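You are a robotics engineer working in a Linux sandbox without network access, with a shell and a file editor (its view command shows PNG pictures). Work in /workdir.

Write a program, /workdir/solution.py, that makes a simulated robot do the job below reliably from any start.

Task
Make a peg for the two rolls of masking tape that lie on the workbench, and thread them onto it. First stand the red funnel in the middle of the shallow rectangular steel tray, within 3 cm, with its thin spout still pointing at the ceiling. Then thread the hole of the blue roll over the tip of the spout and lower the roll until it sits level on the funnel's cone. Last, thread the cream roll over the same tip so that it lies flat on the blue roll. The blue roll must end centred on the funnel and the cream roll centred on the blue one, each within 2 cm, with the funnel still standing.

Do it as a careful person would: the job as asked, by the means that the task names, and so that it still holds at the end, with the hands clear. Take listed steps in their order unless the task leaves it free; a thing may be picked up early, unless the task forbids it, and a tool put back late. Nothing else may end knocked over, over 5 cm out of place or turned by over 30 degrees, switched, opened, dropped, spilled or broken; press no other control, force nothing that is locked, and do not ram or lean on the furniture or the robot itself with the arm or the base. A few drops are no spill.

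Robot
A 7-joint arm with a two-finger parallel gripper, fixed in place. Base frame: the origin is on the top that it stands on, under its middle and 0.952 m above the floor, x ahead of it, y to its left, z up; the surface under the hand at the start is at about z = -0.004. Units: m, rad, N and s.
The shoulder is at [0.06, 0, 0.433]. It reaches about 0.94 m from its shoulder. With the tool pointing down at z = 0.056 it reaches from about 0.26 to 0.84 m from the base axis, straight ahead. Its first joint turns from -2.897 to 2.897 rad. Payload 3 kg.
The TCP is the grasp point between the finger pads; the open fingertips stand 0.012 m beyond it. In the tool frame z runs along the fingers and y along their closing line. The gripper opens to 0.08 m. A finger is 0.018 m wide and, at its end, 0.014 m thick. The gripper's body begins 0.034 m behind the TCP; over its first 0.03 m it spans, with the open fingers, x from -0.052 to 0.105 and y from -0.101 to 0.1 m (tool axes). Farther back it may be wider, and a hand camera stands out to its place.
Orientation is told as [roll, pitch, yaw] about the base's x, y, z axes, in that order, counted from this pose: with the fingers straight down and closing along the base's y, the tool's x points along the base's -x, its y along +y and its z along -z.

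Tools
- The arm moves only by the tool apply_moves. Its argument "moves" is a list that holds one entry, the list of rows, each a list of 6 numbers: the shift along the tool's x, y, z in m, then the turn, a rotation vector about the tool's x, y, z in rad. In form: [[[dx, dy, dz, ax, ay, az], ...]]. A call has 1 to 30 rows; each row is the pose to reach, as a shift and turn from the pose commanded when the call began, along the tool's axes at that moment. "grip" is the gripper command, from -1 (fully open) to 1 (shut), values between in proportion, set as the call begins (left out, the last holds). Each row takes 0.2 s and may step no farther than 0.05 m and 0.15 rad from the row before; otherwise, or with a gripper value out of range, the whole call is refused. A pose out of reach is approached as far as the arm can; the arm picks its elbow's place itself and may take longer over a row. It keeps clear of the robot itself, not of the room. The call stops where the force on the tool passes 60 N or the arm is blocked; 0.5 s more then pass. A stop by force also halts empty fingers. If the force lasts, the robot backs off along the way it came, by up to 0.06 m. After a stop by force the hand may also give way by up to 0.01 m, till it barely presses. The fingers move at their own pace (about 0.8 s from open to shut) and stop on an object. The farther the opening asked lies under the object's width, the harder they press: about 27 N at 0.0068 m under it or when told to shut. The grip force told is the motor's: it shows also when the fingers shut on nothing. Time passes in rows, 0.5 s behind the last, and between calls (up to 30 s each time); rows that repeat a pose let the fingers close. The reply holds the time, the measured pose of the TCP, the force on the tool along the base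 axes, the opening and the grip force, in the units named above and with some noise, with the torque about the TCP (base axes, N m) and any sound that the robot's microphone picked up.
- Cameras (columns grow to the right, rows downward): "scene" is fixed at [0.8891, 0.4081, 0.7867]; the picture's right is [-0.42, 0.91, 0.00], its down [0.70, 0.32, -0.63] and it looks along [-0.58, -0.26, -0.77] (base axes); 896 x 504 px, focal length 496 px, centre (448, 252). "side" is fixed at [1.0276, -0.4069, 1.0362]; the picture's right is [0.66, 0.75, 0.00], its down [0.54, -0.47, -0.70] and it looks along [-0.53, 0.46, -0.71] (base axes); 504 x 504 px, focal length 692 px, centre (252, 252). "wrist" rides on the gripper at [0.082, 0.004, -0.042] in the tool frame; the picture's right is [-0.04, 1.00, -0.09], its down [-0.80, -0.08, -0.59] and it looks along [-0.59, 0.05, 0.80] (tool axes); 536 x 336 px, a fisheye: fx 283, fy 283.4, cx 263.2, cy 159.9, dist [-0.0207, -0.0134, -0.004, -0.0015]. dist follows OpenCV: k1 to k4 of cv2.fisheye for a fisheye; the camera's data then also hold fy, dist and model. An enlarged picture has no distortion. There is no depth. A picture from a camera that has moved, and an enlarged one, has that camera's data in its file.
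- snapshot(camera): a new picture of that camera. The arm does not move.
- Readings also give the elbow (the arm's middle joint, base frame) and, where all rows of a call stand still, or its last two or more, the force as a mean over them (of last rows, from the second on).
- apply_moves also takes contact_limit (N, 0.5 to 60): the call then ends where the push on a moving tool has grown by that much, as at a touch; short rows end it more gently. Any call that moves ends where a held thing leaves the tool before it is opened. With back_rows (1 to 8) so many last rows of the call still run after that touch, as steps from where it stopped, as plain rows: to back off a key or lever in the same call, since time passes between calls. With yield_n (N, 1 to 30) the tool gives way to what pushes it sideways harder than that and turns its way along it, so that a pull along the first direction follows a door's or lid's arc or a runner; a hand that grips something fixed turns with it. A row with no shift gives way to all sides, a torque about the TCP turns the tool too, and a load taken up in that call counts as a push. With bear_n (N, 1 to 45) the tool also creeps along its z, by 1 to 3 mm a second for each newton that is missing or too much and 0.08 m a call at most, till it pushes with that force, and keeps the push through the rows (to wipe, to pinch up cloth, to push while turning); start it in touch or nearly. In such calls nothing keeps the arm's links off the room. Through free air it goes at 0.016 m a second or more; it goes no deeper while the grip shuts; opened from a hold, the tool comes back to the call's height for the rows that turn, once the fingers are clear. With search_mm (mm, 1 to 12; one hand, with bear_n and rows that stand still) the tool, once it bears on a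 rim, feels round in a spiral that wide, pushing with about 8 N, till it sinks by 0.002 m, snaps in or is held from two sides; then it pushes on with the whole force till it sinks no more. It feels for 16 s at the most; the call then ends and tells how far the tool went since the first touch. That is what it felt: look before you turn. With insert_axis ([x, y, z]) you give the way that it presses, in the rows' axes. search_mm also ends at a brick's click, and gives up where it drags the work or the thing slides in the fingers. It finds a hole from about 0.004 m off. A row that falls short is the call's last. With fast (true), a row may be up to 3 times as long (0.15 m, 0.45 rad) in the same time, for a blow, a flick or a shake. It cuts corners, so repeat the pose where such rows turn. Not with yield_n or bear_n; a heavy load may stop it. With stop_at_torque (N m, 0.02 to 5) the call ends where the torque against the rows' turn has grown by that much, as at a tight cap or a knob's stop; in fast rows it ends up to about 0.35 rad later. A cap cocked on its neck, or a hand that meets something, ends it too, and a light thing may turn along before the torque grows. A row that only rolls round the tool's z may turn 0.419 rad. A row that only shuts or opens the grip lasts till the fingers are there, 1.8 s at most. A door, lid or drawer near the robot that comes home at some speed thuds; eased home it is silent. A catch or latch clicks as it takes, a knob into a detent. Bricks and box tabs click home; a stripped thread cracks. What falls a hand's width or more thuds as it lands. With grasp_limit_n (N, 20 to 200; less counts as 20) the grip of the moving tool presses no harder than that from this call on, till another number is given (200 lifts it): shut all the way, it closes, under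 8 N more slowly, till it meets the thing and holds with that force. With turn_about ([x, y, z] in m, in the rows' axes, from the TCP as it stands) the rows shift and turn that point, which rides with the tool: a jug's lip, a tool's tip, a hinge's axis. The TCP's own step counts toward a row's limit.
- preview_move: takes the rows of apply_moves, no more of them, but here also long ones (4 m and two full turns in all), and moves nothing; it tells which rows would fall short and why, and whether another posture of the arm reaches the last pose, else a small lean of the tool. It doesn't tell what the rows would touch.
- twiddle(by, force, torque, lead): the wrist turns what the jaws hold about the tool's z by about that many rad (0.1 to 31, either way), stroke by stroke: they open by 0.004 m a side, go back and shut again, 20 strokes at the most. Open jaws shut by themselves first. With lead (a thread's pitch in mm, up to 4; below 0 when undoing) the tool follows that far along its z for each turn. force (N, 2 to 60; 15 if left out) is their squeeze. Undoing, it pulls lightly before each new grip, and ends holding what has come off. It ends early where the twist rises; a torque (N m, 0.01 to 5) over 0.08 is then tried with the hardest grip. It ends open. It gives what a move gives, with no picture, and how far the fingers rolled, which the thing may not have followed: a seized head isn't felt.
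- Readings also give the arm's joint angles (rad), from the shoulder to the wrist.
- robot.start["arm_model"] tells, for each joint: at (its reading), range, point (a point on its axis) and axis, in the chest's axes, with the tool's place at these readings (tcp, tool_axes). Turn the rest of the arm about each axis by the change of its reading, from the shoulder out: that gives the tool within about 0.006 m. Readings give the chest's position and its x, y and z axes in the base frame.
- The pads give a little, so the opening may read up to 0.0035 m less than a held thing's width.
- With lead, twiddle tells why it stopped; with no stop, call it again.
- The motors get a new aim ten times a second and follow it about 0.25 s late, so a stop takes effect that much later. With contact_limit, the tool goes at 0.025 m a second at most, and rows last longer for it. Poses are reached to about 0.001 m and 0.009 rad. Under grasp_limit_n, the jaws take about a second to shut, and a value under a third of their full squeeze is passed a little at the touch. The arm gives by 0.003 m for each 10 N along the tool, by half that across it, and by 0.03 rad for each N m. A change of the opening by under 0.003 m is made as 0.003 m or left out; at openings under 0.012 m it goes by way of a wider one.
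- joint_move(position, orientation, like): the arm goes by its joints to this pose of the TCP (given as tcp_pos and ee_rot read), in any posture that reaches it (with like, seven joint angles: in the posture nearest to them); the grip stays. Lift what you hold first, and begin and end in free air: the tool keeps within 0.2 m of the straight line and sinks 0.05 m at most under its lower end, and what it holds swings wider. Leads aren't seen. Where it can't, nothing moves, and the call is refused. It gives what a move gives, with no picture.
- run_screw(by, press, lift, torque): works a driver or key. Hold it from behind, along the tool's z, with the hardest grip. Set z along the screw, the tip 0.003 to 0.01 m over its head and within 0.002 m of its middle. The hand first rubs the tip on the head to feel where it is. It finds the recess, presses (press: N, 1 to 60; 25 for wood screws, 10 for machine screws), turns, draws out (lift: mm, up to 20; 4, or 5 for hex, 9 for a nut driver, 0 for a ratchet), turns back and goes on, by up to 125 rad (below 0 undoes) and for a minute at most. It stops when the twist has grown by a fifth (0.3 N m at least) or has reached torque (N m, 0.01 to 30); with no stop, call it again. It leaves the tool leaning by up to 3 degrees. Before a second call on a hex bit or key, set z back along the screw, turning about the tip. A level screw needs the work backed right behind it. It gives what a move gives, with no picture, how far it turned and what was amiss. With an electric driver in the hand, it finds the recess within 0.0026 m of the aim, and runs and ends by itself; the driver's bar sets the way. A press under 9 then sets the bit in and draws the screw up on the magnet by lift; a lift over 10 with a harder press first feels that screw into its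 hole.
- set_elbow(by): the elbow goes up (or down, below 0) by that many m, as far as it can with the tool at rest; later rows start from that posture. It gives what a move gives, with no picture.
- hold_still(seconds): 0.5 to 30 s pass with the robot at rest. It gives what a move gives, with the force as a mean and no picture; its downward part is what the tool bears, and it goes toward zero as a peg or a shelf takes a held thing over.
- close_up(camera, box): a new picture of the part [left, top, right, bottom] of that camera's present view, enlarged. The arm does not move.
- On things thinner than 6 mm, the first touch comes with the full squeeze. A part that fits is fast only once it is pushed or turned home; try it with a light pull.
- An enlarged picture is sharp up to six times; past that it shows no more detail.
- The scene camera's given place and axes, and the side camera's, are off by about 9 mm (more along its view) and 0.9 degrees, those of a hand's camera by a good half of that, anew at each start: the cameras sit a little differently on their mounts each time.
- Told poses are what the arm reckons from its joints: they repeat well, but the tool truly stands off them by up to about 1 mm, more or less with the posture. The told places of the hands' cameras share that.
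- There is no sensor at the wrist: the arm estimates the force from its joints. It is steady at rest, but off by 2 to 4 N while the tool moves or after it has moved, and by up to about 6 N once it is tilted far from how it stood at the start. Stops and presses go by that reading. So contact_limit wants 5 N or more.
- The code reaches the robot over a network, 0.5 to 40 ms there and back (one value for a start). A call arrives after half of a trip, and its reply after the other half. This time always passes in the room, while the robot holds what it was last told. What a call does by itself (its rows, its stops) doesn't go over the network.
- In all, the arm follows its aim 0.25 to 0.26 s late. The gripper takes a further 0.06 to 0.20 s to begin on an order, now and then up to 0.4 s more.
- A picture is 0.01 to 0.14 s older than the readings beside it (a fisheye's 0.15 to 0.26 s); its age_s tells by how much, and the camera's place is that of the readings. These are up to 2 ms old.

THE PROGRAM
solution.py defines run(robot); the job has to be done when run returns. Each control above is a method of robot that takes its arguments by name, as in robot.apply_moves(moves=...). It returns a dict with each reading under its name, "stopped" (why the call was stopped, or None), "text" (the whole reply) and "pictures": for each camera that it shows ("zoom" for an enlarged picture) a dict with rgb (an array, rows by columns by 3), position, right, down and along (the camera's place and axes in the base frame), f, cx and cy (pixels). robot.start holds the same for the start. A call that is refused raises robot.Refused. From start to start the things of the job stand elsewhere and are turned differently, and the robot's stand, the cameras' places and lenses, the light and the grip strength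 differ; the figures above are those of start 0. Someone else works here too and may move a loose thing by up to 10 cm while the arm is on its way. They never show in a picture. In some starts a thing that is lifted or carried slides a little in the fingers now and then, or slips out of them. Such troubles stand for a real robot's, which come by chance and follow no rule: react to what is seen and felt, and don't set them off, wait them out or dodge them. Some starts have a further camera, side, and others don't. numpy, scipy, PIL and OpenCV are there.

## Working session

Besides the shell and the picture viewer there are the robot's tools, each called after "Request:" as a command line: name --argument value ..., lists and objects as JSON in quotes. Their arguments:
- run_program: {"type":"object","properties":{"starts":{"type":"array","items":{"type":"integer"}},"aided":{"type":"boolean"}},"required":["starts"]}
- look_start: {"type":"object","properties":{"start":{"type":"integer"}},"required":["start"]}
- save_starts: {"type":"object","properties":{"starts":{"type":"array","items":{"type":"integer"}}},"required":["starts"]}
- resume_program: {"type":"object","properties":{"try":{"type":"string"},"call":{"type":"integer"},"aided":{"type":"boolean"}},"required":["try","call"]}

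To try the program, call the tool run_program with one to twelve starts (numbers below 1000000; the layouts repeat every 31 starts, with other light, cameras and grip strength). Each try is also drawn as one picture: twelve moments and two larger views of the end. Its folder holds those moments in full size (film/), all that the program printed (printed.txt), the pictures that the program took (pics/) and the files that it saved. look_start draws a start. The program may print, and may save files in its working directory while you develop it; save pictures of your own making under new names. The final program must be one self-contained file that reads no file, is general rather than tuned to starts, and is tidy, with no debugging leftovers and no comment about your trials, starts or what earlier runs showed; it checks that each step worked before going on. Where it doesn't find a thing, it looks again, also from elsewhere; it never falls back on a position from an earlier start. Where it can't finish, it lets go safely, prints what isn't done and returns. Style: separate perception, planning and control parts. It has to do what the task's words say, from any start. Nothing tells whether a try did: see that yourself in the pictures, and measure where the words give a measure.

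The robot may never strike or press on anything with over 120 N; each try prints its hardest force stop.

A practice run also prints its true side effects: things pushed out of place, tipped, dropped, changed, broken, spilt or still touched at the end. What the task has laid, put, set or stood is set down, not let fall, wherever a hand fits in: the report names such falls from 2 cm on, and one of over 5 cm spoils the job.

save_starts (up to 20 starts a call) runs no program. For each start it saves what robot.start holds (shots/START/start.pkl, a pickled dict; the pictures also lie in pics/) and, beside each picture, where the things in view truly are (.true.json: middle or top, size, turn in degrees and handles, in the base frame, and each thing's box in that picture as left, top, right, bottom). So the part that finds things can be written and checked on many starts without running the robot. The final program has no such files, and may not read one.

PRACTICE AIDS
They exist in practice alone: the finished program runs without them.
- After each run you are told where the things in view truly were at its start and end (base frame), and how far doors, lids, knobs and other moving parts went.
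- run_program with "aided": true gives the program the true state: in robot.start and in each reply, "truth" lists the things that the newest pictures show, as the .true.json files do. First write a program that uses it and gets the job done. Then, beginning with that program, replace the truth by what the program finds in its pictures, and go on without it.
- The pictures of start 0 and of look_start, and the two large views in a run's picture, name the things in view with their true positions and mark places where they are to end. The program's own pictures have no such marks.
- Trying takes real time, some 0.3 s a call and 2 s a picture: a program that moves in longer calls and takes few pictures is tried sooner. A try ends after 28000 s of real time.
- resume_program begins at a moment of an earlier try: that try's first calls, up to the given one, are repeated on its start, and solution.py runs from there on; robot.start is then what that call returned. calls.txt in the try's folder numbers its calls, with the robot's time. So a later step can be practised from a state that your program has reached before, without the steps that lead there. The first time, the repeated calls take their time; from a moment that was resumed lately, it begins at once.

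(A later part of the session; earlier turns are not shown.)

```bash
cd /workdir && cat dev/src/00_head.py dev/src/10_geometry.py dev/src/20_views.py dev/src/21_things.py
```

```text
"""Stand the funnel in the steel tray and thread two rolls of tape onto its spout.

The parts, in order: the robot's geometry, perception, planning, control and the job.
Lengths are in metres, angles in radians and places in the base frame.
"""
import itertools
from dataclasses import dataclass

import cv2
import numpy as np
from scipy import ndimage
from scipy.spatial import KDTree
from scipy.spatial.transform import Rotation

# ======================================================================================
# Geometry
# ======================================================================================

UP = np.array([0.0, 0.0, 1.0])
TOOL_DOWN = np.diag([-1.0, 1.0, -1.0])
SHOULDER = np.array([0.06, 0.0, 0.433])
LINKS = np.array([SHOULDER, (0, 0, 0), (0, 0, 0.316), (0.0825, 0, 0), (-0.0825, 0, 0.384),
                  (0, 0, 0), (-0.088, 0, 0), (0, 0, 0.207)])
FULL_OPENING = 0.08
WORK_RADIUS = 1.08
PLATE = (np.array([-0.02, 0.04, 0.087]), np.array([0.171, 0.171, 0.014]))     # middle, half size
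COLUMNS = (((0.0, 0.0), 0.11, 0.08),             # middle, radius, top: the foot under the plate,
           ((-0.155, 0.17), 0.045, 2.0),         # the post on it,
           (SHOULDER[:2], 0.07, 0.5))            # and the arm's trunk


def unit(v):
    return v / np.maximum(np.linalg.norm(v, axis=-1, keepdims=True), 1e-12)


def wrap(angle):
    return (angle + np.pi) % (2 * np.pi) - np.pi


def level(angle):
    """Horizontal unit vectors at the given headings."""
    return np.stack([np.cos(angle), np.sin(angle), np.zeros_like(angle)], axis=-1)


def heading_of(v):
    return np.arctan2(v[..., 1], v[..., 0])


def turn(rotvec):
    rotvec = np.asarray(rotvec, float)
    return Rotation.from_rotvec(rotvec.reshape(-1, 3)).as_matrix().reshape(rotvec.shape + (3,))


def turn_between(first, second):
    """The rotation vector, in base axes, that takes one set of axes to another."""
    matrix = second @ np.swapaxes(first, -1, -2)
    return Rotation.from_matrix(matrix.reshape(-1, 3, 3)).as_rotvec().reshape(matrix.shape[:-1])


def pose_of(position, axes):
    pose = np.eye(4)
    pose[:3, :3], pose[:3, 3] = axes, position
    return pose


def shifted(pose, shift):
    return pose_of(pose[:3, 3] + shift, pose[:3, :3])


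def turned(pose, rotvec, about):
    return pose_of(about, turn(rotvec)) @ shifted(pose, -about)


def placed(pose, points):
    """Points given in the frame of a pose (or of many poses), told in the outer frame."""
    return points @ np.swapaxes(pose[..., :3, :3], -1, -2) + pose[..., None, :3, 3]


def tool_axes(heading, lean):
    """The fingers lean toward a heading, with the hand's camera on the upper side."""
    x = level(heading) * np.cos(lean) + UP * np.sin(lean)
    z = level(heading) * np.sin(lean) - UP * np.cos(lean)
    return np.column_stack([x, np.cross(z, x), z])


def tool_pose(reading):
    axes = Rotation.from_euler("xyz", reading["ee_rot"]).as_matrix() @ TOOL_DOWN
    return pose_of(reading["tcp_pos"], axes)


def pose_gap(first, second):
    """Distance and angle between two poses."""
    return (np.linalg.norm(second[:3, 3] - first[:3, 3]),
            np.linalg.norm(turn_between(first[:3, :3], second[:3, :3])))


def between(first, second, share):
    rotvec = turn_between(first[:3, :3], second[:3, :3])
    return pose_of(first[:3, 3] + share * (second[:3, 3] - first[:3, 3]),
                   turn(share * rotvec) @ first[:3, :3])


def box_distance(points, middle, half):
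    outside = np.abs(points - middle) - half
    return np.linalg.norm(np.maximum(outside, 0), axis=-1) + np.minimum(outside.max(axis=-1), 0)


def column_distance(points, middle, radius, top):
    aside = np.hypot(points[..., 0] - middle[0], points[..., 1] - middle[1]) - radius
    above = points[..., 2] - top
    return np.where((aside > 0) & (above > 0), np.hypot(aside, above), np.maximum(aside, above))


def stand_distance(points):
    """Distance from the robot's stand and trunk."""
    return np.minimum.reduce([box_distance(points, *PLATE)]
                             + [column_distance(points, *column) for column in COLUMNS])


def hand_boxes(opening):
    """Fingers and palm as boxes (middle, half size) in the tool frame."""
    boxes = [((0, 0, -0.073), (0.018, 0.102, 0.039))]
    for side in (-1, 1):
        boxes += [((0, side * (opening / 2 + 0.007), 0.003), (0.009, 0.007, 0.009)),
                  ((0, side * (opening / 2 + 0.017), -0.020), (0.0105, 0.009, 0.014))]
    return np.array(boxes)


def arm_frames(joints):
    """The frames of the seven joints and of the tool, for an array of postures."""
    frame = np.broadcast_to(np.eye(4), joints.shape[:-1] + (4, 4))
    frames = []
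    for index, link in enumerate(LINKS):
        step = np.broadcast_to(pose_of(link, np.eye(3)), frame.shape).copy()
        if index < 7:
            a, b = (2, 0) if index % 2 else (0, 1)
            cos, sin = np.cos(joints[..., index]), np.sin(joints[..., index])
            step[..., a, a], step[..., a, b], step[..., b, a], step[..., b, b] = cos, -sin, sin, cos
        frame = frame @ step
        frames.append(frame)
    return np.stack(frames, axis=-3)


def reach_for(joints, poses, limits, steps):
    """Postures moved toward tool poses by least joint motion, and by how much they miss."""
    for step in range(steps + 1):
        frames = arm_frames(joints)
        tool = frames[..., 7, :, :]
        error = np.concatenate([poses[..., :3, 3] - tool[..., :3, 3],
                                turn_between(tool[..., :3, :3], poses[..., :3, :3])], axis=-1)
        if step == steps:
            return joints, np.linalg.norm(error, axis=-1)
        axes = np.where(np.arange(7)[:, None] % 2, frames[..., :7, :3, 1], frames[..., :7, :3, 2])
        levers = tool[..., None, :3, 3] - frames[..., :7, :3, 3]
        columns = np.concatenate([np.cross(axes, levers), axes], axis=-1)
        normal = np.swapaxes(columns, -1, -2) @ columns + 1e-4 * np.eye(6)
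        change = (columns @ np.linalg.solve(normal, error[..., None]))[..., 0]
        change /= np.maximum(np.abs(change).max(axis=-1, keepdims=True) / 0.3, 1)
        joints = np.clip(joints + change, *limits.T)


# ======================================================================================
# Perception: pictures
# ======================================================================================

def redness(rgb):
    return (rgb[..., 0] - rgb[..., 1]) / (rgb[..., 0] + rgb[..., 1] + 25)


def blueness(rgb):
    return (rgb[..., 2] - rgb[..., 0]) / (rgb[..., 2] + rgb[..., 0] + 25)


def lightness(rgb):
    return np.log(np.minimum(rgb[..., 0], rgb[..., 1]) + 12)


def blur(image, sigma):
    return cv2.GaussianBlur(image.astype(np.float32), (0, 0), sigma)


def sample(image, pixels):
    """Bilinear samples of an image at an array of (column, row) places."""
    flat = pixels.reshape(-1, 2).astype(np.float32)
    padded = np.resize(flat, (-(-len(flat) // 512), 512, 2))
    values = cv2.remap(image, padded, None, cv2.INTER_LINEAR, borderMode=cv2.BORDER_REPLICATE)
    values = values.reshape((-1,) + image.shape[2:])[:len(flat)]
    return values.reshape(pixels.shape[:-1] + image.shape[2:])


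class View:
    """A picture with its camera.

    A view from the hand also has the tool's pose, the opening, and the mount: the shift and
    turn, in the camera's own axes, by which the camera truly stands off its told place.
    """

    WIDEST = 1.0        # the fisheye's picture goes black beyond this angle

    def __init__(self, picture, tool=None, opening=0.0, mount=None):
        self.rgb = np.asarray(picture["rgb"], np.float32)
        self.told = pose_of(picture["position"], np.column_stack(
            [picture["right"], picture["down"], picture["along"]]))
        self.focal = np.array([picture["f"], picture.get("fy", picture["f"])])
        self.centre = np.array([picture["cx"], picture["cy"]]) - 0.5
        self.bend = picture["dist"] if picture.get("model") == "fisheye" else None
        self.tool, self.opening = tool, opening
        self.remount(np.zeros(6) if mount is None else mount)

    def remount(self, mount):
        pose = self.told @ pose_of(mount[:3], turn(mount[3:]))
        self.position, self.axes = pose[:3, 3], pose[:3, :3]

    def _stretch(self, angle):
        square = angle * angle
        return 1 + square * np.polyval(self.bend[::-1], square)

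    def project(self, points):
        """The pixels of points, and which of them lie in the picture."""
        local = (points - self.position) @ self.axes
        off = np.maximum(np.hypot(local[..., 0], local[..., 1]), 1e-9)
        angle = np.minimum(np.arctan2(off, local[..., 2]), 1.4)
        radius = np.tan(angle) if self.bend is None else angle * self._stretch(angle)
        pixels = self.centre + self.focal * local[..., :2] * (radius / off)[..., None]
        rows, columns = self.rgb.shape[:2]
        inside = ((angle < self.WIDEST) & (pixels[..., 0] > 1) & (pixels[..., 0] < columns - 2)
                  & (pixels[..., 1] > 1) & (pixels[..., 1] < rows - 2))
        return pixels, inside

    def rays(self, pixels):
        flat = (pixels - self.centre) / self.focal
        radius = np.linalg.norm(flat, axis=-1, keepdims=True)
        angle = np.arctan(radius)
        if self.bend is not None:
            for _ in range(8):
                angle = np.minimum(radius / self._stretch(angle), 1.4)
        return np.concatenate([unit(flat) * np.sin(angle), np.cos(angle)], -1) @ self.axes.T

    def behind_hand(self, points, margin=0.002):
        """Which points the fingers or the palm hide."""
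        hidden = np.zeros(points.shape[:-1], bool)
        if self.tool is not None:
            eye = (self.position - self.tool[:3, 3]) @ self.tool[:3, :3]
            inverse = 1 / ((points - self.position) @ self.tool[:3, :3] + 1e-12)
            for middle, half in hand_boxes(self.opening):
                mid, spread = (middle - eye) * inverse, (half + margin) * np.abs(inverse)
                enter, leave = (mid - spread).max(-1), (mid + spread).min(-1)
                hidden |= (enter < leave) & (enter < 1) & (leave > 0)
        return hidden

    def colours(self, points, margin=0.006):
        """The colours seen toward points, and for which of them the view is open."""
        pixels, shown = self.project(points)
        shown[shown] = ~self.behind_hand(points[shown], margin)
        return sample(self.rgb, pixels), shown


# ======================================================================================
# Perception: the shapes of the things
# ======================================================================================

BLUE_CUE, RED_CUE, LIGHT_CUE = np.array([(-1, 0, 1), (1, -1, 0), (0.5, 0.5, 0)])
SPOKES = level(np.linspace(0, 2 * np.pi, 72, endpoint=False))


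def edge_rows(points, tangents, outward, cue, keep=True):
    """One row for each point of an edge across which a colour cue drops going outward."""
    columns = np.broadcast_arrays(points, tangents, outward, cue, np.reshape(keep, (-1, 1)))
    return np.stack(columns, axis=1)


def circle_rows(radius, height, outward, cue, keep=True):
    points = radius * SPOKES + height * UP
    return edge_rows(points, np.cross(UP, SPOKES), outward * SPOKES, cue, keep)


class Thing:
    """A rigid thing: its frame lies in the middle of its foot, z along its own upright.

    Each kind tells, in that frame, its edges as seen from an eye and some points of its face;
    also which colours it may have, and its signed distance from points in the base frame.
    """

    NOMINAL = np.zeros(0)
    RIDGE = False       # whether the edges are bright lines rather than steps

    def __init__(self, name, pose, scale=1.0):
        self.name, self.pose, self.size = name, pose, self.NOMINAL * scale

    position = property(lambda self: self.pose[:3, 3])
    axis = property(lambda self: self.pose[:3, 2])
    heading = property(lambda self: heading_of(self.pose[:3, 0]))
    tilt = property(lambda self: np.arccos(np.clip(self.pose[2, 2], -1, 1)))
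    radius = property(lambda self: self.size[0])
    height = property(lambda self: self.size[-1])

    def at(self, pose):
        """The same thing at another pose."""
        return type(self)(self.name, pose, self.size / self.NOMINAL)

    def local(self, points):
        return (points - self.position) @ self.pose[:3, :3]


class Roll(Thing):
    NOMINAL = np.array([0.0584, 0.0396, 0.026])     # outer radius, hole's radius, height
    CORE = 1.08                                     # card core's outer radius over the hole's

    hole = property(lambda self: self.size[1])
    grip_width = property(lambda self: self.radius - self.hole)

    def edges(self, eye, size):
        radius, hole, height = size
        facing = SPOKES @ eye - radius
        cue = BLUE_CUE if self.name == "blue" else LIGHT_CUE
        rows = [circle_rows(radius, height, 1, cue, facing < 0),
                circle_rows(radius, 0.0, 1, cue, facing > 0),
                circle_rows(hole, height, -1, LIGHT_CUE)]
        if self.name == "blue":
            rows.append(circle_rows(hole * self.CORE, height, -1, cue))
        return np.concatenate(rows)

    def face(self):
        return (self.radius - 0.42 * self.grip_width) * SPOKES[::3] + self.height * UP

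    def has_colour(self, rgb):
        if self.name == "blue":
            return blueness(rgb) > 0.12
        return (np.abs(blueness(rgb) + 0.11) < 0.15) & (redness(rgb) < 0.12) & (rgb[..., 1] > 60)

    def distance(self, points):
        local = self.local(points)
        section = np.stack([np.hypot(local[..., 0], local[..., 1]), local[..., 2]], axis=-1)
        half = np.array([self.grip_width, self.height]) / 2
        return box_distance(section, half + (self.hole, 0), half)


class Funnel(Thing):
    """Mouth down and spout up; its x points to the tab on its rim."""

    NOMINAL = np.array([0.060, 0.130])              # rim's radius, height
    PROFILE = np.array([(1.0, 0.0), (0.999, 0.047), (0.15, 0.576), (0.104, 1.0)])
    TAB = 1.35                                      # the tab's reach over the rim's radius

    grip_width = property(lambda self: 2 * self.radius_at(0.8 * self.height))

    def radius_at(self, height):
        radii, heights = (self.PROFILE * self.size).T
        return np.interp(height, heights, radii)

    def seat(self, hole):
        """The height at which a ring rests on the cone."""
        radii, heights = (self.PROFILE * self.size)[::-1].T
        return np.interp(hole, radii, heights)

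    def edges(self, eye, size):
        profile = self.PROFILE * size
        rows, facing = [], [np.full(len(SPOKES), eye[2] < 0)]
        for (r0, z0), (r1, z1) in zip(profile, profile[1:]):
            taper = (r0 - r1) / (z1 - z0)
            bound = r0 - taper * (eye[2] - z0)
            facing.append(SPOKES @ eye > bound)
            cosine = bound / max(np.hypot(*eye[:2]), 1e-6)
            for side in (-1, 1) if z0 > 0 else ():
                spoke = level(heading_of(eye) + side * np.arccos(np.clip(cosine, -1, 1)))
                line = np.linspace(r0 * spoke + z0 * UP, r1 * spoke + z1 * UP, 12)
                rows.append(edge_rows(line[1:-1], unit(line[-1] - line[0]),
                                      unit(spoke + taper * UP), RED_CUE, abs(cosine) < 0.97))
        facing.append(np.full(len(SPOKES), eye[2] > size[1]))
        for (radius, height), below, above in zip(profile, facing, facing[1:]):
            rows.append(circle_rows(radius, height, 1, RED_CUE, below != above))
        rows[-1] = rows[-1][::3]
        return np.concatenate(rows)

    def face(self):
        heights = self.height * np.linspace(0.1, 0.9, 24)[:, None]
        return 0.8 * self.radius_at(heights) * level(2.4 * np.arange(24)) + heights * UP

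    def has_colour(self, rgb):
        return redness(rgb) > 0.14

    def distance(self, points):
        local = self.local(points)
        section = np.stack([np.hypot(local[..., 0], local[..., 1]), local[..., 2]], axis=-1)
        corners = np.vstack([(0, 0), self.PROFILE, (0, 1)]) * self.size
        nearest = np.inf
        for start, run in zip(corners, np.diff(corners, axis=0)):
            share = np.clip((section - start) @ run / (run @ run), 0, 1)
            gap = np.linalg.norm(section - start - share[..., None] * run, axis=-1)
            nearest = np.minimum(nearest, gap)
        inside = ((section[..., 0] < self.radius_at(local[..., 2]))
                  & (local[..., 2] > 0) & (local[..., 2] < self.height))
        return np.where(inside, -nearest, nearest)


class Tray(Thing):
    """Its x runs along its length."""

    NOMINAL = np.array([0.103, 0.0715, 0.018])      # the rim's half length, half width, height
    RIDGE = True
    FLOOR = 0.004

    def surrounds(self, point):
        return bool(np.all(np.abs(self.local(point)[:2]) < self.size[:2]))

    def edges(self, eye, size):
        rows = []
        for outward in level(np.arange(4) * np.pi / 2):
            along = np.cross(UP, outward)
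            points = (outward + np.linspace(-0.8, 0.8, 20)[:, None] * along + 0.92 * UP) * size
            rows.append(edge_rows(points, along, outward, LIGHT_CUE))
        return np.concatenate(rows)

    def face(self):
        return (0.8 * SPOKES[::3] + 0.2 * UP) * self.size

    def has_colour(self, rgb):
        return (np.abs(redness(rgb)) < 0.12) & (np.abs(blueness(rgb)) < 0.2)

    def distance(self, points):
        local = self.local(points)
        body = box_distance(local, 0.0, self.size + (0.002, 0.002, 0))
        basin = box_distance(local, (self.FLOOR + self.height) * UP, self.size - (0.002, 0.002, 0))
        return np.maximum(body, -basin)


def levelled(thing, place):
    """The thing's pose when it is put upright at a place with the least turn."""
    swing = unit(np.cross(thing.axis, UP)) * thing.tilt
    return pose_of(place, turn(swing) @ thing.pose[:3, :3])


def off_centre(thing, other):
    return np.linalg.norm((thing.position - other.position)[:2])
```

```bash
cd /workdir && cat dev/src/22_spot.py dev/src/23_fit.py dev/src/24_clutter.py
```

```text
# ======================================================================================
# Perception: rough search in one picture
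# ======================================================================================

class PlanView:
    """A picture redrawn on level planes near the bench, where things have their true size."""

    CELL = 0.004

    def __init__(self, view, bench, middle=SHOULDER, reach=WORK_RADIUS):
        ticks = np.arange(-reach, reach, self.CELL)
        x, y = np.meshgrid(middle[0] + ticks, middle[1] + ticks)
        self.points = np.stack([x, y, np.full_like(x, bench)], axis=-1)
        self.view, self.middle, self._layers = view, np.r_[middle[:2], bench], {}
        self.allowed = ((np.hypot(x - SHOULDER[0], y) < WORK_RADIUS)
                        & (stand_distance(self.points) > -0.02))

    def layer(self, height):
        if height not in self._layers:
            self._layers[height] = self.view.colours(self.points + height * UP)
        return self._layers[height]

    def _around(self, image, radius):
        """For each cell, the image's values at twelve places on a circle round it."""
        steps = np.round(radius / self.CELL * level(np.arange(12) * np.pi / 6)).astype(int)
        return np.array([np.roll(image, (-dy, -dx), axis=(0, 1)) for dx, dy, _ in steps])

    def _peaks(self, score, least, count=3):
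        score = blur(score, 1.0) * self.allowed
        rows, columns = np.nonzero((score == ndimage.maximum_filter(score, 15)) & (score > least))
        best = np.argsort(-score[rows, columns])[:count]
        return [(score[cell], cell) for cell in zip(rows[best], columns[best])]

    def rolls(self, colour, foot=0.0):
        """(score, place) of rings of the colour that lie at a height over the bench."""
        (top, shown), (bottom, _) = self.layer(foot + 0.025), self.layer(foot)
        if colour == "blue":
            upper, lower = (np.clip(blueness(rgb) / 0.3, 0, 1) for rgb in (top, bottom))
        else:
            upper, lower = lightness(top), lightness(bottom)
            shown = shown & (blueness(top) > -0.3) & (blueness(top) < 0.1)
        face = np.maximum(*(self._around(np.where(shown, upper, upper.min()), radius)
                            for radius in (0.046, 0.052)))
        beyond = self._around(np.minimum(upper, lower), 0.071)
        hole = np.median(self._around(np.minimum(upper, lower), 0.02), axis=0)
        contrast = np.clip(np.minimum(face - beyond, face - hole), -0.3, 0.8) / 0.8
        peaks = self._peaks(contrast.mean(axis=0), 0.35)
        return [(score, self.points[cell] + foot * UP) for score, cell in peaks]

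    def funnels(self):
        """(score, place) of red cones that stand mouth down."""
        red = [np.clip(redness(rgb) / 0.1 - 1.2, 0, 1) * shown
               for rgb, shown in map(self.layer, (0.0, 0.055, 0.1))]
        spout = ndimage.maximum_filter(red[2], 3) - self._around(red[2], 0.025).mean(axis=0) / 2
        body = 0.6 * self._around(red[0], 0.046).mean(axis=0) + 0.2 * (red[1] + spout)
        peaks = self._peaks(body - self._around(red[0], 0.085).mean(axis=0) / 2, 0.5)
        return [(score, self.points[cell]) for score, cell in peaks]

    def trays(self):
        """(score, place, heading, scale) of grey rectangles of the tray's size."""
        rgb, shown = self.layer(0.017)
        light = blur(lightness(rgb), 0.6)
        grey = (np.abs(redness(rgb)) < 0.12) & (np.abs(blueness(rgb)) < 0.2) & shown
        layers = np.dstack([light, grey, shown]).astype(np.float32)
        size = light.shape[0]
        best = np.zeros((size, size, 3), np.float32)
        for degrees in range(0, 180, 5):
            warp = cv2.getRotationMatrix2D(((size - 1) / 2, (size - 1) / 2), degrees, 1)
            score, scale = self._rectangles(cv2.warpAffine(layers, warp, (size, size)))
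            found = np.dstack([score, np.full_like(score, np.radians(degrees)), scale])
            found = cv2.warpAffine(found, warp, (size, size),
                                   flags=cv2.WARP_INVERSE_MAP | cv2.INTER_NEAREST)
            best = np.where(found[..., :1] > best[..., :1], found, best)
        return [(score, self.points[cell], *best[cell][1:])
                for score, cell in self._peaks(best[..., 0], 0.25)]

    def _rectangles(self, layers):
        """How well, and at what scale, a tray lying along the rows fits at each cell."""
        light, grey, shown = cv2.split(layers)
        dx, dy = (np.abs(cv2.Sobel(light, -1, *order)) / 4 for order in ((1, 0), (0, 1)))
        ends = cv2.blur(cv2.dilate(np.clip((dx - 2 * dy) / 0.2, 0, 1), np.ones((1, 3))), (1, 25))
        sides = cv2.blur(cv2.dilate(np.clip((dy - 2 * dx) / 0.2, 0, 1), np.ones((3, 1))), (39, 1))
        scales = np.float32([0.9, 0.95, 1.0, 1.05])
        outlines = []
        for scale in scales:
            along, across = round(0.103 * scale / self.CELL), round(0.072 * scale / self.CELL)
            edges = np.array([np.roll(ends, along, 1), np.roll(ends, -along, 1),
                              np.roll(sides, across, 0), np.roll(sides, -across, 0)])
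            outlines.append((edges.mean(axis=0) + edges.min(axis=0)) / 2)
        inner = cv2.blur(light, (39, 25))
        darkest = cv2.erode(cv2.blur(light + 9 * (1 - shown), (7, 7)), np.ones((47, 63)))
        metal = np.clip((inner - darkest) / 0.4, 0, 1) * cv2.blur(grey, (39, 25))
        return np.max(outlines, axis=0) * metal, scales[np.argmax(outlines, axis=0)]


def tumbled_guesses(thing, views, middle):
    """A thing in those poses, leaning or tipped over, that best match where its colour shows."""
    cell, reach, border = 0.005, 70, 30
    ticks = np.arange(-reach - border, reach + border)
    cells = np.stack(np.meshgrid(ticks, ticks, np.arange(28), indexing="ij"), axis=-1)
    looks = [view.colours(middle + cell * cells) for view in views]
    match = np.prod([np.where(shown, thing.has_colour(rgb), 0.4) + 0.3 for rgb, shown in looks], 0)
    match = match.astype(np.float32)

    def mean_at(points):
        steps = np.round(points / cell).astype(int) + (border, border, 0)
        return np.mean([match[x:x + 2 * reach, y:y + 2 * reach, np.clip(z, 0, 27)]
                        for x, y, z in steps], axis=0)

    halo = (thing.radius + 0.018) * SPOKES[::4] + 0.013 * UP
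    if isinstance(thing, Roll):
        halo = np.vstack([halo, 0.015 * SPOKES[::8] + thing.height * UP])
        attitudes = itertools.product((8, 22, 36, 50, 64), (0.0, 0.02, 0.04))
    else:
        attitudes = itertools.product((8, 25, 100, 112), (0.0, 0.015))
    found = []
    for (degrees, rise), heading in itertools.product(attitudes, np.arange(16) * np.pi / 8):
        tilt = np.radians(degrees)
        pose = pose_of((rise + thing.radius * np.sin(tilt)) * UP, turn(tilt * level(heading)))
        score = mean_at(placed(pose, thing.face())) - mean_at(placed(pose, halo))
        best = np.r_[np.unravel_index(score.argmax(), score.shape), reach] - reach
        found.append((score.max(), thing.at(shifted(pose, middle + cell * best))))
    return [guess for _, guess in sorted(found, key=lambda guess: -guess[0])[:8]]


# ======================================================================================
# Perception: fitting the shapes to edges
# ======================================================================================

SIGHT_STEPS = np.arange(0.003, 0.17, 0.004)[:, None]


@dataclass
class Slack:
    """How far a fit may move a thing, as standard deviations.

    Shift and turn count in the axes of a frame and about its origin; by default these are the
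    base's axes at the thing's foot. Scale is a share of all sizes together, stretch of each.
    """
    shift: tuple = (0.03, 0.03, 0.0)
    turn: tuple = (0.0, 0.0, 0.0)
    scale: float = 0.0
    stretch: float = 0.0
    frame: np.ndarray = None


def unhidden(points, view, others):
    """Which points none of the other things hide."""
    lines = points[:, None] + unit(view.position - points)[:, None] * SIGHT_STEPS
    clear = np.ones(len(points), bool)
    for other in others:
        clear &= other.distance(lines).min(axis=1) > 0.001
    return clear


def colour_share(thing, views, others):
    """The share of the thing's visible face that has the right colour in the views."""
    points, right = placed(thing.pose, thing.face()), [True]
    for view in views:
        colours, shown = view.colours(points)
        right.extend(thing.has_colour(colours)[shown & unhidden(points, view, others)])
    return np.mean(right)


def open_edges(thing, view, others):
    """The thing's edge rows, and which of them the view should show."""
    rows = thing.edges(thing.local(view.position), thing.size)
    points = placed(thing.pose, rows[:, 0])
    keep = (rows[:, 4, 0] > 0) & view.project(points)[1]
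    keep[keep] = ~view.behind_hand(points[keep], 0.003)
    beside = placed(thing.pose, rows[keep, 0] + 0.002 * rows[keep, 2])
    others = [other for other in others if other.name != thing.name]
    clear = unhidden(beside, view, others)
    for other in others:
        clear &= other.distance(points[keep] + 0.005 * UP) > 0.002
    if isinstance(thing, Funnel):
        line = unit(view.position - beside)[:, None] * np.vstack([SIGHT_STEPS, -SIGHT_STEPS])
        clear &= thing.distance(beside[:, None] + line).min(axis=1) > 0     # red on red is no edge
    keep[keep] = clear
    return rows, keep


def find_edges(thing, view, rows, span):
    """Search across each edge point. Gives normals, offsets in pixels, and which were found."""
    points = placed(thing.pose, rows[:, 0])
    pixels = view.project(points)[0]
    along, outward = (view.project(points + 1e-4 * rows[:, k] @ thing.pose[:3, :3].T)[0] - pixels
                      for k in (1, 2))
    along = unit(along)
    normals = along[:, ::-1] * (1, -1)
    normals *= np.sign((normals * outward).sum(axis=1))[:, None]
    per_metre = view.focal[0] / np.median(np.linalg.norm(points - view.position, axis=1))
    reach = max(2.5, span * per_metre)
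    gap = max(3, round(0.006 * per_metre)) if thing.RIDGE else 2
    steps = 0.5 * np.arange(-round(2 * reach) - gap - 1, round(2 * reach) + gap + 2)
    across = pixels[:, None] + steps[:, None] * normals[:, None]
    colours = np.mean([sample(view.rgb, across + k * along[:, None]) for k in (-1, 0, 1)], axis=0)
    cue = (colours * rows[:, None, 3]).sum(axis=-1)
    before, here, after = cue[:, :-2 * gap], cue[:, gap:-gap], cue[:, 2 * gap:]
    response = here - np.maximum(before, after) if thing.RIDGE else before - after
    contrast = (response / (colours[:, gap:-gap].max(axis=-1) + 30))[:, 1:-1]
    left, middle, right = response[:, :-2], response[:, 1:-1], response[:, 2:]
    steps = steps[gap + 1:-gap - 1]
    peaks = (middle >= left) & (middle > right) & (contrast > 0.06)
    # Highlights inside the tray outshine its rim, which is told by being the outermost line.
    strength = (np.clip(contrast, 0, 0.15) * np.exp(steps / reach) if thing.RIDGE
                else np.maximum(contrast, 0))
    merit = peaks * np.sqrt(strength) * np.exp(-0.7 * (steps / reach) ** 2)
    best = np.arange(len(rows)), merit.argmax(axis=1)
    bulge = np.maximum(2 * middle[best] - left[best] - right[best], 1e-6)
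    offsets = steps[best[1]] + 0.25 * np.clip((right[best] - left[best]) / bulge, -1, 1)
    return normals, offsets, merit[best] > 0, reach


class EdgeFit:
    """Least squares that lays the edges of things on the edges in the views.

    With calibrate, the camera's mount and the height of the bench are found as well.
    Unknowns are kept in units of their slack, so that the prior is the identity.
    """

    SPANS = (0.014, 0.010, 0.007, 0.004, 0.003, 0.002, 0.002)
    MOUNT_SLACK = np.array([0.006] * 3 + [0.012] * 3)
    BENCH_SLACK = 0.015
    VIEW_SLACK = 0.0004
    PIXEL_NOISE = 0.7

    def __init__(self, things, slacks, views, others=(), calibrate=False):
        self.first, self.things, self.slacks = list(things), list(things), slacks
        self.views, self.others, self.calibrate = views, list(others), calibrate
        counts = [7 + len(thing.size) for thing in things] + [3] * len(views) + [6, 1]
        blocks = np.split(np.arange(sum(counts)), np.cumsum(counts)[:-1])
        self.thing_blocks, self.view_blocks = blocks[:len(things)], blocks[len(things):-2]
        self.mount_block, self.bench_block = blocks[-2:]
        self.unknowns = np.zeros(sum(counts))
        self.agreeing = np.zeros((len(things), len(views)))
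        self.expected = np.zeros_like(self.agreeing)

    mount = property(lambda self: self.unknowns[self.mount_block] * self.MOUNT_SLACK)

    @property
    def quality(self):
        """For each thing, the share of its visible edges that lie on edges in the pictures."""
        return self.agreeing.sum(axis=1) / np.maximum(self.expected.sum(axis=1), 25)

    def solve(self, spans=SPANS):
        for span in spans:
            normal, pull = np.eye(len(self.unknowns)), -self.unknowns
            for t, v in np.ndindex(self.agreeing.shape):
                self._add_edges(t, v, span, normal, pull)
            self.unknowns = self.unknowns + np.linalg.solve(normal, pull)
            self.things = [self._moved(t) for t in range(len(self.things))]
            if self.calibrate:
                for view in self.views:
                    view.remount(self.mount)
        return self

    def _frame(self, t):
        frame = self.slacks[t].frame
        return pose_of(self.first[t].position, np.eye(3)) if frame is None else frame

    def _growth(self, t):
        """The change of a thing's sizes for each of its size unknowns."""
        size, slack = self.first[t].size, self.slacks[t]
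        return np.vstack([slack.scale * size, slack.stretch * np.diag(size)])

    def _moved(self, t):
        values, slack, frame = self.unknowns[self.thing_blocks[t]], self.slacks[t], self._frame(t)
        change = pose_of(values[:3] * slack.shift, turn(values[3:6] * slack.turn))
        pose = frame @ change @ np.linalg.inv(frame) @ self.first[t].pose
        rise = self.unknowns[self.bench_block] * self.BENCH_SLACK
        thing = self.first[t].at(shifted(pose, rise * UP))
        thing.size = thing.size + values[6:] @ self._growth(t)
        return thing

    def _add_edges(self, t, v, span, normal, pull):
        view, slack, frame = self.views[v], self.slacks[t], self._frame(t)
        stray = self.unknowns[self.view_blocks[v]] * self.VIEW_SLACK
        thing = self.things[t].at(shifted(self.things[t].pose, stray))
        rows, keep = open_edges(thing, view, self.things + self.others)
        self.expected[t, v], self.agreeing[t, v] = keep.sum(), 0
        if keep.sum() < 8:
            return
        normals, offsets, found, reach = find_edges(thing, view, rows[keep], span)
        self.agreeing[t, v] = (found & (np.abs(offsets) < max(1.0, reach / 3))).sum()

        points = placed(thing.pose, rows[keep, 0])
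        moves = view.project(points[:, None] + 1e-5 * np.eye(3))[0] - view.project(points[:, None])[0]
        slope = (moves * normals[:, None]).sum(axis=-1) / 1e-5
        eye, own_slope = thing.local(view.position), slope @ thing.pose[:3, :3]
        by_size = [((thing.edges(eye, thing.size + step) - rows)[keep, 0] * own_slope).sum(axis=1)
                   / 1e-5 for step in 1e-5 * np.eye(len(thing.size))]
        by_mount = -np.hstack([slope @ view.axes,
                               np.cross(points - view.position, slope) @ view.axes])
        jacobian = np.hstack([
            slope @ frame[:3, :3] * slack.shift,
            np.cross(points - frame[:3, 3], slope) @ frame[:3, :3] * slack.turn,
            np.column_stack(by_size) @ self._growth(t).T,
            slope * self.VIEW_SLACK,
            by_mount * self.MOUNT_SLACK * self.calibrate,
            slope[:, 2:] * self.BENCH_SLACK * self.calibrate])
        weights = found / (1 + (offsets / (0.5 * reach)) ** 2) ** 2 / self.PIXEL_NOISE ** 2
        index = np.r_[self.thing_blocks[t], self.view_blocks[v], self.mount_block, self.bench_block]
        normal[np.ix_(index, index)] += jacobian.T @ (jacobian * weights[:, None])
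        pull[index] += jacobian.T @ (weights * offsets)


# ======================================================================================
# Perception: what else stands on the bench
# ======================================================================================

def raised_points(views, bench):
    """Points that stand above the bench, from the parallax between views a little apart."""
    first, others = views[0], views[1:]
    rows, columns = first.rgb.shape[:2]

    def full(coarse):
        return cv2.resize(coarse.astype(np.float32), (columns, rows))

    def detail(view):
        light = np.log(view.rgb + 25)
        return blur(light, 0.7) - blur(light, 2.5)

    def energy(image):
        return cv2.blur(cv2.transform(image * image, np.ones((1, 3))), (7, 7))

    grid = np.meshgrid(*((np.arange(n // 4) + 0.5) * n / (n // 4) - 0.5 for n in (columns, rows)))
    pixels = np.stack(grid, axis=-1)
    rays = first.rays(pixels)
    usable = ndimage.binary_erosion(first.colours(first.position + rays)[1], iterations=2)
    own, theirs = detail(first), [detail(view) for view in others]
    own_energy = energy(own) + 2e-4
    nearness = np.arange(0.3, 6.5, 0.1)
    costs = np.zeros((len(nearness), len(others)) + usable.shape, np.float32)
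    for n, k in np.ndindex(costs.shape[:2]):
        there = others[k].project(first.position + rays / nearness[n])[0]
        warped = cv2.remap(theirs[k], full(there), None, cv2.INTER_LINEAR)
        cost = sample(energy(own - warped) / (own_energy + energy(warped)), pixels)
        costs[n, k] = np.where(sample(usable.astype(np.float32), there / 4) > 0.5, cost, np.nan)
    costs = costs.mean(axis=1)
    heights = first.position[2] - bench + rays[..., 2] / nearness[:, None, None]
    low_unseen = (np.isnan(costs) & (heights < 0.02)).any(axis=0)
    costs = np.nan_to_num(costs, nan=1.0)
    best, least = costs.argmin(axis=0), costs.min(axis=0)
    rivals = (heights < 0.012) | (np.abs(np.arange(len(nearness))[:, None, None] - best) > 3)
    sure = (usable & ~low_unseen & (least < 0.2) & (sample(own_energy, pixels) > 1.2e-3)
            & (np.where(rivals, costs, 1).min(axis=0) > 2 * least + 0.08))
    below, above = (np.take_along_axis(costs, np.clip(best + k, 0, len(costs) - 1)[None], 0)[0]
                    for k in (-1, 1))
    finer = nearness[best] + 0.05 * (below - above) / np.maximum(below + above - 2 * least, 1e-6)
    return first.position + rays[sure] / finer[sure, None]


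class Clutter:
    """A map of the distance from whatever stands on the bench besides the things of the job."""

    CELL, REACH, TALLEST = 0.01, 1.3, 0.3
    UNSEEN_DISTANCE = 0.02      # space that no view has shown counts as this near to something

    def __init__(self, bench):
        self.corner = np.array([-self.REACH, -self.REACH, bench])
        self.points, self.views, self._field = np.zeros((0, 3)), [], None

    def add(self, views):
        points = raised_points(views, self.corner[2])
        keep = (stand_distance(points) > 0.025) & (np.abs(points).max(axis=1) < self.REACH - 0.02)
        keep &= box_distance(points[:, :2], PLATE[0][:2], PLATE[1][:2]) > 0.015
        keep &= points[:, 2] < self.corner[2] + self.TALLEST
        self.points, self._field = np.vstack([self.points, points[keep]]), None
        self.views.append(views[0])

    def leave_out(self, thing):
        keep = thing.distance(self.points) > 0.025
        if not keep.all():
            self.points, self._field = self.points[keep], None

    def distance(self, points):
        if self._field is None:
            self._field = self._build()
        cells = np.moveaxis((points - self.corner) / self.CELL, -1, 0)
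        return ndimage.map_coordinates(self._field, cells, order=1, mode="nearest")

    def _build(self):
        count = round(2 * self.REACH / self.CELL)
        company = KDTree(self.points).query_ball_point(self.points, 0.018, return_length=True)
        points = self.points[company >= 4] - self.corner
        tops = np.full((count, count), -1.0)
        np.maximum.at(tops, tuple(np.round(points[:, :2] / self.CELL).astype(int).T), points[:, 2])
        seen = self._seen_heights(count)
        tops[tops > np.maximum(seen - 0.02, 0.07)] = self.TALLEST
        # Anything tall is taken to be at least as wide as a bottle below its neck.
        disc = np.hypot(*np.mgrid[-2:3, -2:3]) < 2.3
        body = ndimage.maximum_filter(np.where(tops > 0.14, tops - 0.06, -1), footprint=disc)
        tops = np.maximum(tops, np.where(ndimage.maximum_filter(tops, 7) < body + 0.08, body, -1))
        tops[0, 0] = 0
        heights = np.arange(0, self.TALLEST + 0.16, self.CELL)
        field = ndimage.distance_transform_edt(heights > tops[..., None] + 0.005) * self.CELL
        unseen = (seen[..., None] < 0.08) & (heights < self.TALLEST)
        return np.minimum(field, np.where(unseen, 0.055 + self.UNSEEN_DISTANCE, 1))

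    def _seen_heights(self, count):
        """For each cell, the height up to which some view has shown it."""
        ticks, heights = (np.arange(count // 4) * 4 + 1.5) * self.CELL, np.arange(0.04, 0.33, 0.04)
        points = np.stack(np.meshgrid(ticks, ticks, heights, indexing="ij"), axis=-1) + self.corner
        shown = np.any([view.colours(points)[1] for view in self.views], axis=0)
        return np.kron((shown * heights).max(axis=-1), np.ones((4, 4)))
```

```bash
cd /workdir && cat dev/src/25_world.py dev/src/40_control.py
```

```text
# ======================================================================================
# Perception: where the things are
# ======================================================================================

NAMES = ("funnel", "tray", "blue", "cream")
GOOD_FIT, FAIR_FIT = 0.8, 0.55


def spot(name, plan_view):
    """Rough guesses at a thing in one picture, as (score, thing), best first."""
    if name == "tray":
        return [(score, Tray(name, pose_of(at, turn(heading * UP)), scale))
                for score, at, heading, scale in plan_view.trays()]
    kind, found = (Funnel, plan_view.funnels()) if name == "funnel" else (Roll, plan_view.rolls(name))
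    return [(score, kind(name, pose_of(at, np.eye(3)))) for score, at in found]


def spot_in_all(name, plan_views, apart):
    """Distinct guesses from several pictures, those that most pictures share first."""
    guesses = sorted((guess for plan_view in plan_views for guess in spot(name, plan_view)),
                     key=lambda guess: -guess[0])
    things, votes = [], []
    for score, thing in guesses:
        gaps = [np.linalg.norm(thing.position - other.position) for other in things]
        if gaps and min(gaps) < apart:
            votes[np.argmin(gaps)] += score ** 6
        else:
            things.append(thing)
            votes.append(score ** 6)
    return [things[k] for k in np.argsort(votes)[::-1]]


class World:
    """What is known of the bench, the hand camera's mount and the things."""

    def __init__(self):
        self.bench, self.mount, self.clutter = 0.0, np.zeros(6), None
        self.things, self.first_places, self.lost = {}, {}, set(NAMES)

    def others(self, name):
        return [thing for thing in self.things.values() if thing.name not in self.lost | {name}]

    def covering(self, thing):
        """The rolls that lie on top of a thing."""
        return [other for other in self.others(thing.name) if isinstance(other, Roll)
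                and other.position[2] > thing.position[2] + 0.01
                and off_centre(other, thing) < other.radius]

    def note(self, thing):
        self.things[thing.name] = thing
        self.first_places.setdefault(thing.name, thing.position)
        self.lost.discard(thing.name)
        self.clutter.leave_out(thing)
        return thing

    def map_clutter(self, station):
        for view in station:
            view.remount(self.mount)
        self.clutter.add(station)
        for thing in self.things.values():
            self.clutter.leave_out(thing)

    def calibrate(self, stations):
        """Find the things, the bench's height and the mount together. Tells if that worked."""
        views = [station[0] for station in stations]
        plan_views = [self._plan_view(view) for view in views]
        things = [thing for name in NAMES for thing in spot_in_all(name, plan_views, 0.05)[:1]]
        slacks = [Slack(turn=(0, 0, 0.2 * thing.RIDGE), scale=0.06) for thing in things]
        if len(things) < 2:
            return False
        fit = EdgeFit(things, slacks, views, calibrate=True).solve((0.02, 0.016) + EdgeFit.SPANS)
        good = [thing for thing, quality in zip(fit.things, fit.quality) if quality > FAIR_FIT]
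        if len(good) < 2:
            return False
        self.bench, self.mount = good[0].position[2], fit.mount
        self.clutter = Clutter(self.bench)
        for thing in good:
            self.note(thing)
        for thing in good:
            self.measure(thing, views)
        for station in stations:
            self.map_clutter(station)
        return True

    def measure(self, guess, views):
        """Find the size and place of a thing that stands flat on the bench."""
        usual = np.median([thing.radius / thing.NOMINAL[0] for thing in self.things.values()])
        guesses = [guess] + [type(guess)(guess.name, shifted(guess.pose, shift), usual)
                             for shift in 0.005 * level(guess.heading + np.arange(4) * np.pi / 2)]
        yaw = (0, 0, 0.2 * guess.RIDGE)
        thing = self._best_fit(guesses, Slack(turn=yaw, scale=0.05), views, enough=0.9)[1]
        if thing is None:
            return None
        fine = EdgeFit([thing], [Slack(turn=yaw, scale=0.02, stretch=0.002)], views,
                       self.others(thing.name)).solve((0.002, 0.002))
        return self.note(self._with_tab(fine.things[0], views))

    def follow_resting(self, name, views):
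        """Update a thing that lies as it did, though it may have been pushed along."""
        thing = self.things[name]
        slack = Slack(shift=(0.03, 0.03, 0.0004), turn=(0, 0, 0.2 * thing.RIDGE))

        def guesses():
            yield thing
            for guess in spot_in_all(name, [self._plan_view(view) for view in views], 0.01)[:3]:
                yield thing.at(guess.pose)

        found = self._best_fit(guesses(), slack, views)[1]
        return found and self.note(self._with_tab(found, views))

    def confirm(self, name, views):
        """Whether a thing of which little may show is still at hand."""
        return bool(self.follow_resting(name, views)
                    or colour_share(self.things[name], views, self.others(name)) > 0.75)

    def follow_held(self, name, grip, view):
        """Update a thing in the fingers, which was held with the tool at grip in its frame."""
        thing = self.things[name].at(view.tool @ np.linalg.inv(grip))
        slack = Slack(shift=(0.005, 0.001, 0.005), turn=(0.01, 0.1, 0.01), frame=view.tool)
        guesses = (thing.at(turned(shifted(thing.pose, -sag * UP), swing * view.tool[:3, 1],
                                   view.tool[:3, 3]))
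                   for swing in (0, 0.2, -0.2, 0.45, -0.45) for sag in (0, 0.012))
        found = self._best_fit(guesses, slack, [view], spans=EdgeFit.SPANS[2:])[1]
        self.things[name] = found or thing
        return found

    def find_anyhow(self, name, views):
        """Find a thing in whatever attitude it has come to rest, or else count it as lost."""
        self.lost.add(name)
        plan_views = [self._plan_view(view) for view in views]
        if name not in self.things:
            guesses = spot_in_all(name, plan_views, 0.03)[:3]
            return next(filter(None, (self.measure(guess, views) for guess in guesses)), None)
        thing = self.things[name]
        if isinstance(thing, Tray):
            return self.follow_resting(name, views)
        for cover in self.covering(thing):      # too little of it shows for a free fit
            axes = cover.pose[:3, :3] if isinstance(thing, Roll) else thing.pose[:3, :3]
            self.things[name] = thing.at(pose_of(thing.position, axes))
            if cover.tilt < 0.25 and self.follow_resting(name, views):
                return self.things[name]

        def guesses():
            yield thing
            for guess in spot_in_all(name, plan_views, 0.02)[:3]:
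                yield thing.at(guess.pose)
            yield from tumbled_guesses(thing, views, plan_views[0].middle)

        found = self._best_fit(guesses(), Slack((0.03, 0.03, 0.01), (0.2, 0.2, 0.2)), views)[1]
        return found and self.note(self._with_tab(self._settled(found, views), views))

    def _settled(self, thing, views):
        """A thing that lies about flat on the bench or in the tray, fitted as lying just so."""
        floor = self.bench + any(isinstance(other, Tray) and other.surrounds(thing.position)
                                 for other in self.others(thing.name)) * Tray.FLOOR
        if thing.tilt > np.radians(4.5) or abs(thing.position[2] - floor) > 0.007:
            return thing
        flat = thing.at(levelled(thing, np.r_[thing.position[:2], floor]))
        return EdgeFit([flat], [Slack()], views, self.others(thing.name)).solve().things[0]

    def _plan_view(self, view):
        along = view.axes[:, 2]
        middle = view.position + along * (view.position[2] - self.bench) / max(-along[2], 0.5)
        return PlanView(view, self.bench, middle, 0.36)

    def _best_fit(self, guesses, slack, views, enough=GOOD_FIT, spans=EdgeFit.SPANS):
        best = (FAIR_FIT, None)
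        for guess in guesses:
            fit = EdgeFit([guess], [slack], views, self.others(guess.name)).solve(spans)
            if fit.quality[0] > best[0] and colour_share(fit.things[0], views, fit.others) > 0.6:
                best = (fit.quality[0], fit.things[0])
            if best[0] > enough:
                break
        return best

    def _with_tab(self, thing, views):
        """A funnel turned about its axis so that its x points to the tab, where that shows."""
        if not isinstance(thing, Funnel) or self.covering(thing):
            return thing
        earlier = self.things.get(thing.name, thing).pose[:3, 0] @ thing.pose[:3, :3]
        red, looks = np.zeros(len(SPOKES)), np.zeros(len(SPOKES))
        points = placed(thing.pose, 1.2 * thing.radius * SPOKES + 0.002 * UP)
        for view in views:
            colours, shown = view.colours(points)
            toward = unit(view.position - points)[:, None] * np.arange(0, 0.2, 0.005)[:, None]
            shown &= thing.distance(points[:, None] + np.hstack([toward, -toward])).min(1) > 0.004
            red += shown * (redness(colours) > 0.14)
            looks += shown
        share = red / (looks + 0.2)
        merit = (ndimage.uniform_filter1d(share, 4, mode="wrap")
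                 - np.maximum(np.roll(share, 5), np.roll(share, -5)))
        tab = (merit > merit.max() - 0.1) @ SPOKES if merit.max() > 0.35 else earlier
        return thing.at(thing.pose @ pose_of(np.zeros(3), turn(heading_of(tab) * UP)))


# ======================================================================================
# Control
# ======================================================================================

class Setback(Exception):
    """A step did not go as planned."""


class Arm:
    ROW_TIME, MOST_ROWS = 0.2, 28
    TURN_SPEED = 0.5

    def __init__(self, robot):
        self.robot, self.reading, self.trail = robot, robot.start, []

    pose = property(lambda self: tool_pose(self.reading))
    joints = property(lambda self: np.array(self.reading["joint angles"]))
    opening = property(lambda self: self.reading["grip_width"])

    def _rows(self, poses):
        relative = np.linalg.inv(self.pose) @ np.array(poses)
        return np.hstack([relative[:, :3, 3], turn_between(np.eye(3), relative[:, :3, :3])]).tolist()

    def _steps(self, poses, speed):
        """Poses one row apart along the straight lines through the given ones."""
        poses = [self.pose, *poses]
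        gaps = np.array([pose_gap(*pair) for pair in zip(poses, poses[1:])])
        times = np.r_[0, np.cumsum((gaps / (speed, self.TURN_SPEED)).max(axis=1) + 1e-9)]
        ticks = np.linspace(0, times[-1], int(times[-1] / self.ROW_TIME) + 2)[1:]
        places = np.minimum(np.interp(ticks, times, np.arange(len(poses))), len(poses) - 1 - 1e-9)
        return [between(poses[int(at)], poses[int(at) + 1], at % 1) for at in places]

    def can_follow(self, poses):
        return "would fall short" not in self.robot.preview_move(moves=[self._rows(poses)])["text"]

    def follow(self, poses, speed=0.2):
        """Go through tool poses and come to rest at the last."""
        steps = self._steps(poses, speed)
        for first in range(0, len(steps), self.MOST_ROWS):
            part = steps[first:first + self.MOST_ROWS]
            self.reading = self.robot.apply_moves(moves=[self._rows(part + part[-1:] * 2)])
            distance, angle = pose_gap(self.pose, part[-1])
            reached = np.argmin([sum(pose_gap(self.pose, step)) for step in part])
            self.trail += part[:reached + 1]
            if self.reading["stopped"] or distance > 0.008 or angle > 0.04:
                raise Setback(self.reading["stopped"] or "the arm fell short")

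    def feel_toward(self, pose, speed, near):
        """Go slowly to a pose, or till something is touched. Gives the distance that is left.

        The force is only an estimate, so a touch that is not near the pose is tried once more.
        """
        for limit in (5, 9):
            steps = self._steps([pose], max(speed, pose_gap(self.pose, pose)[0] / 5))
            self.reading = self.robot.apply_moves(moves=[self._rows(steps)], contact_limit=limit)
            left = pose_gap(self.pose, pose)[0]
            if left < near:
                break
        return left

    def jump(self, pose, joints):
        """Go by the joints from one high pose to another."""
        angles = Rotation.from_matrix(pose[:3, :3] @ TOOL_DOWN).as_euler("xyz")
        try:
            self.reading = self.robot.joint_move(
                position=pose[:3, 3].tolist(), orientation=angles.tolist(), like=joints.tolist())
        except self.robot.Refused as refusal:
            raise Setback(str(refusal)) from refusal
        if self.reading["stopped"]:
            raise Setback(self.reading["stopped"])
        self.follow([pose])

    def set_opening(self, opening, aside=0.0):
        """Open or shut the fingers, while the tool may give way along their closing line."""
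        grip = float(np.clip(1 - 2 * opening / FULL_OPENING, -1, 1))
        rows = [[0.0, float(aside), 0.0, 0.0, 0.0, 0.0]] * (4 if aside else 1)
        self.reading = self.robot.apply_moves(moves=[rows], grip=grip)

    def hand_view(self, mount):
        picture = self.robot.snapshot(camera="wrist")["pictures"]["wrist"]
        return View(picture, self.pose, self.opening, mount)

    def room_views(self):
        cameras = [name for name in self.robot.start["pictures"] if name != "wrist"]
        return [View(self.robot.snapshot(camera=name)["pictures"][name]) for name in cameras]
```

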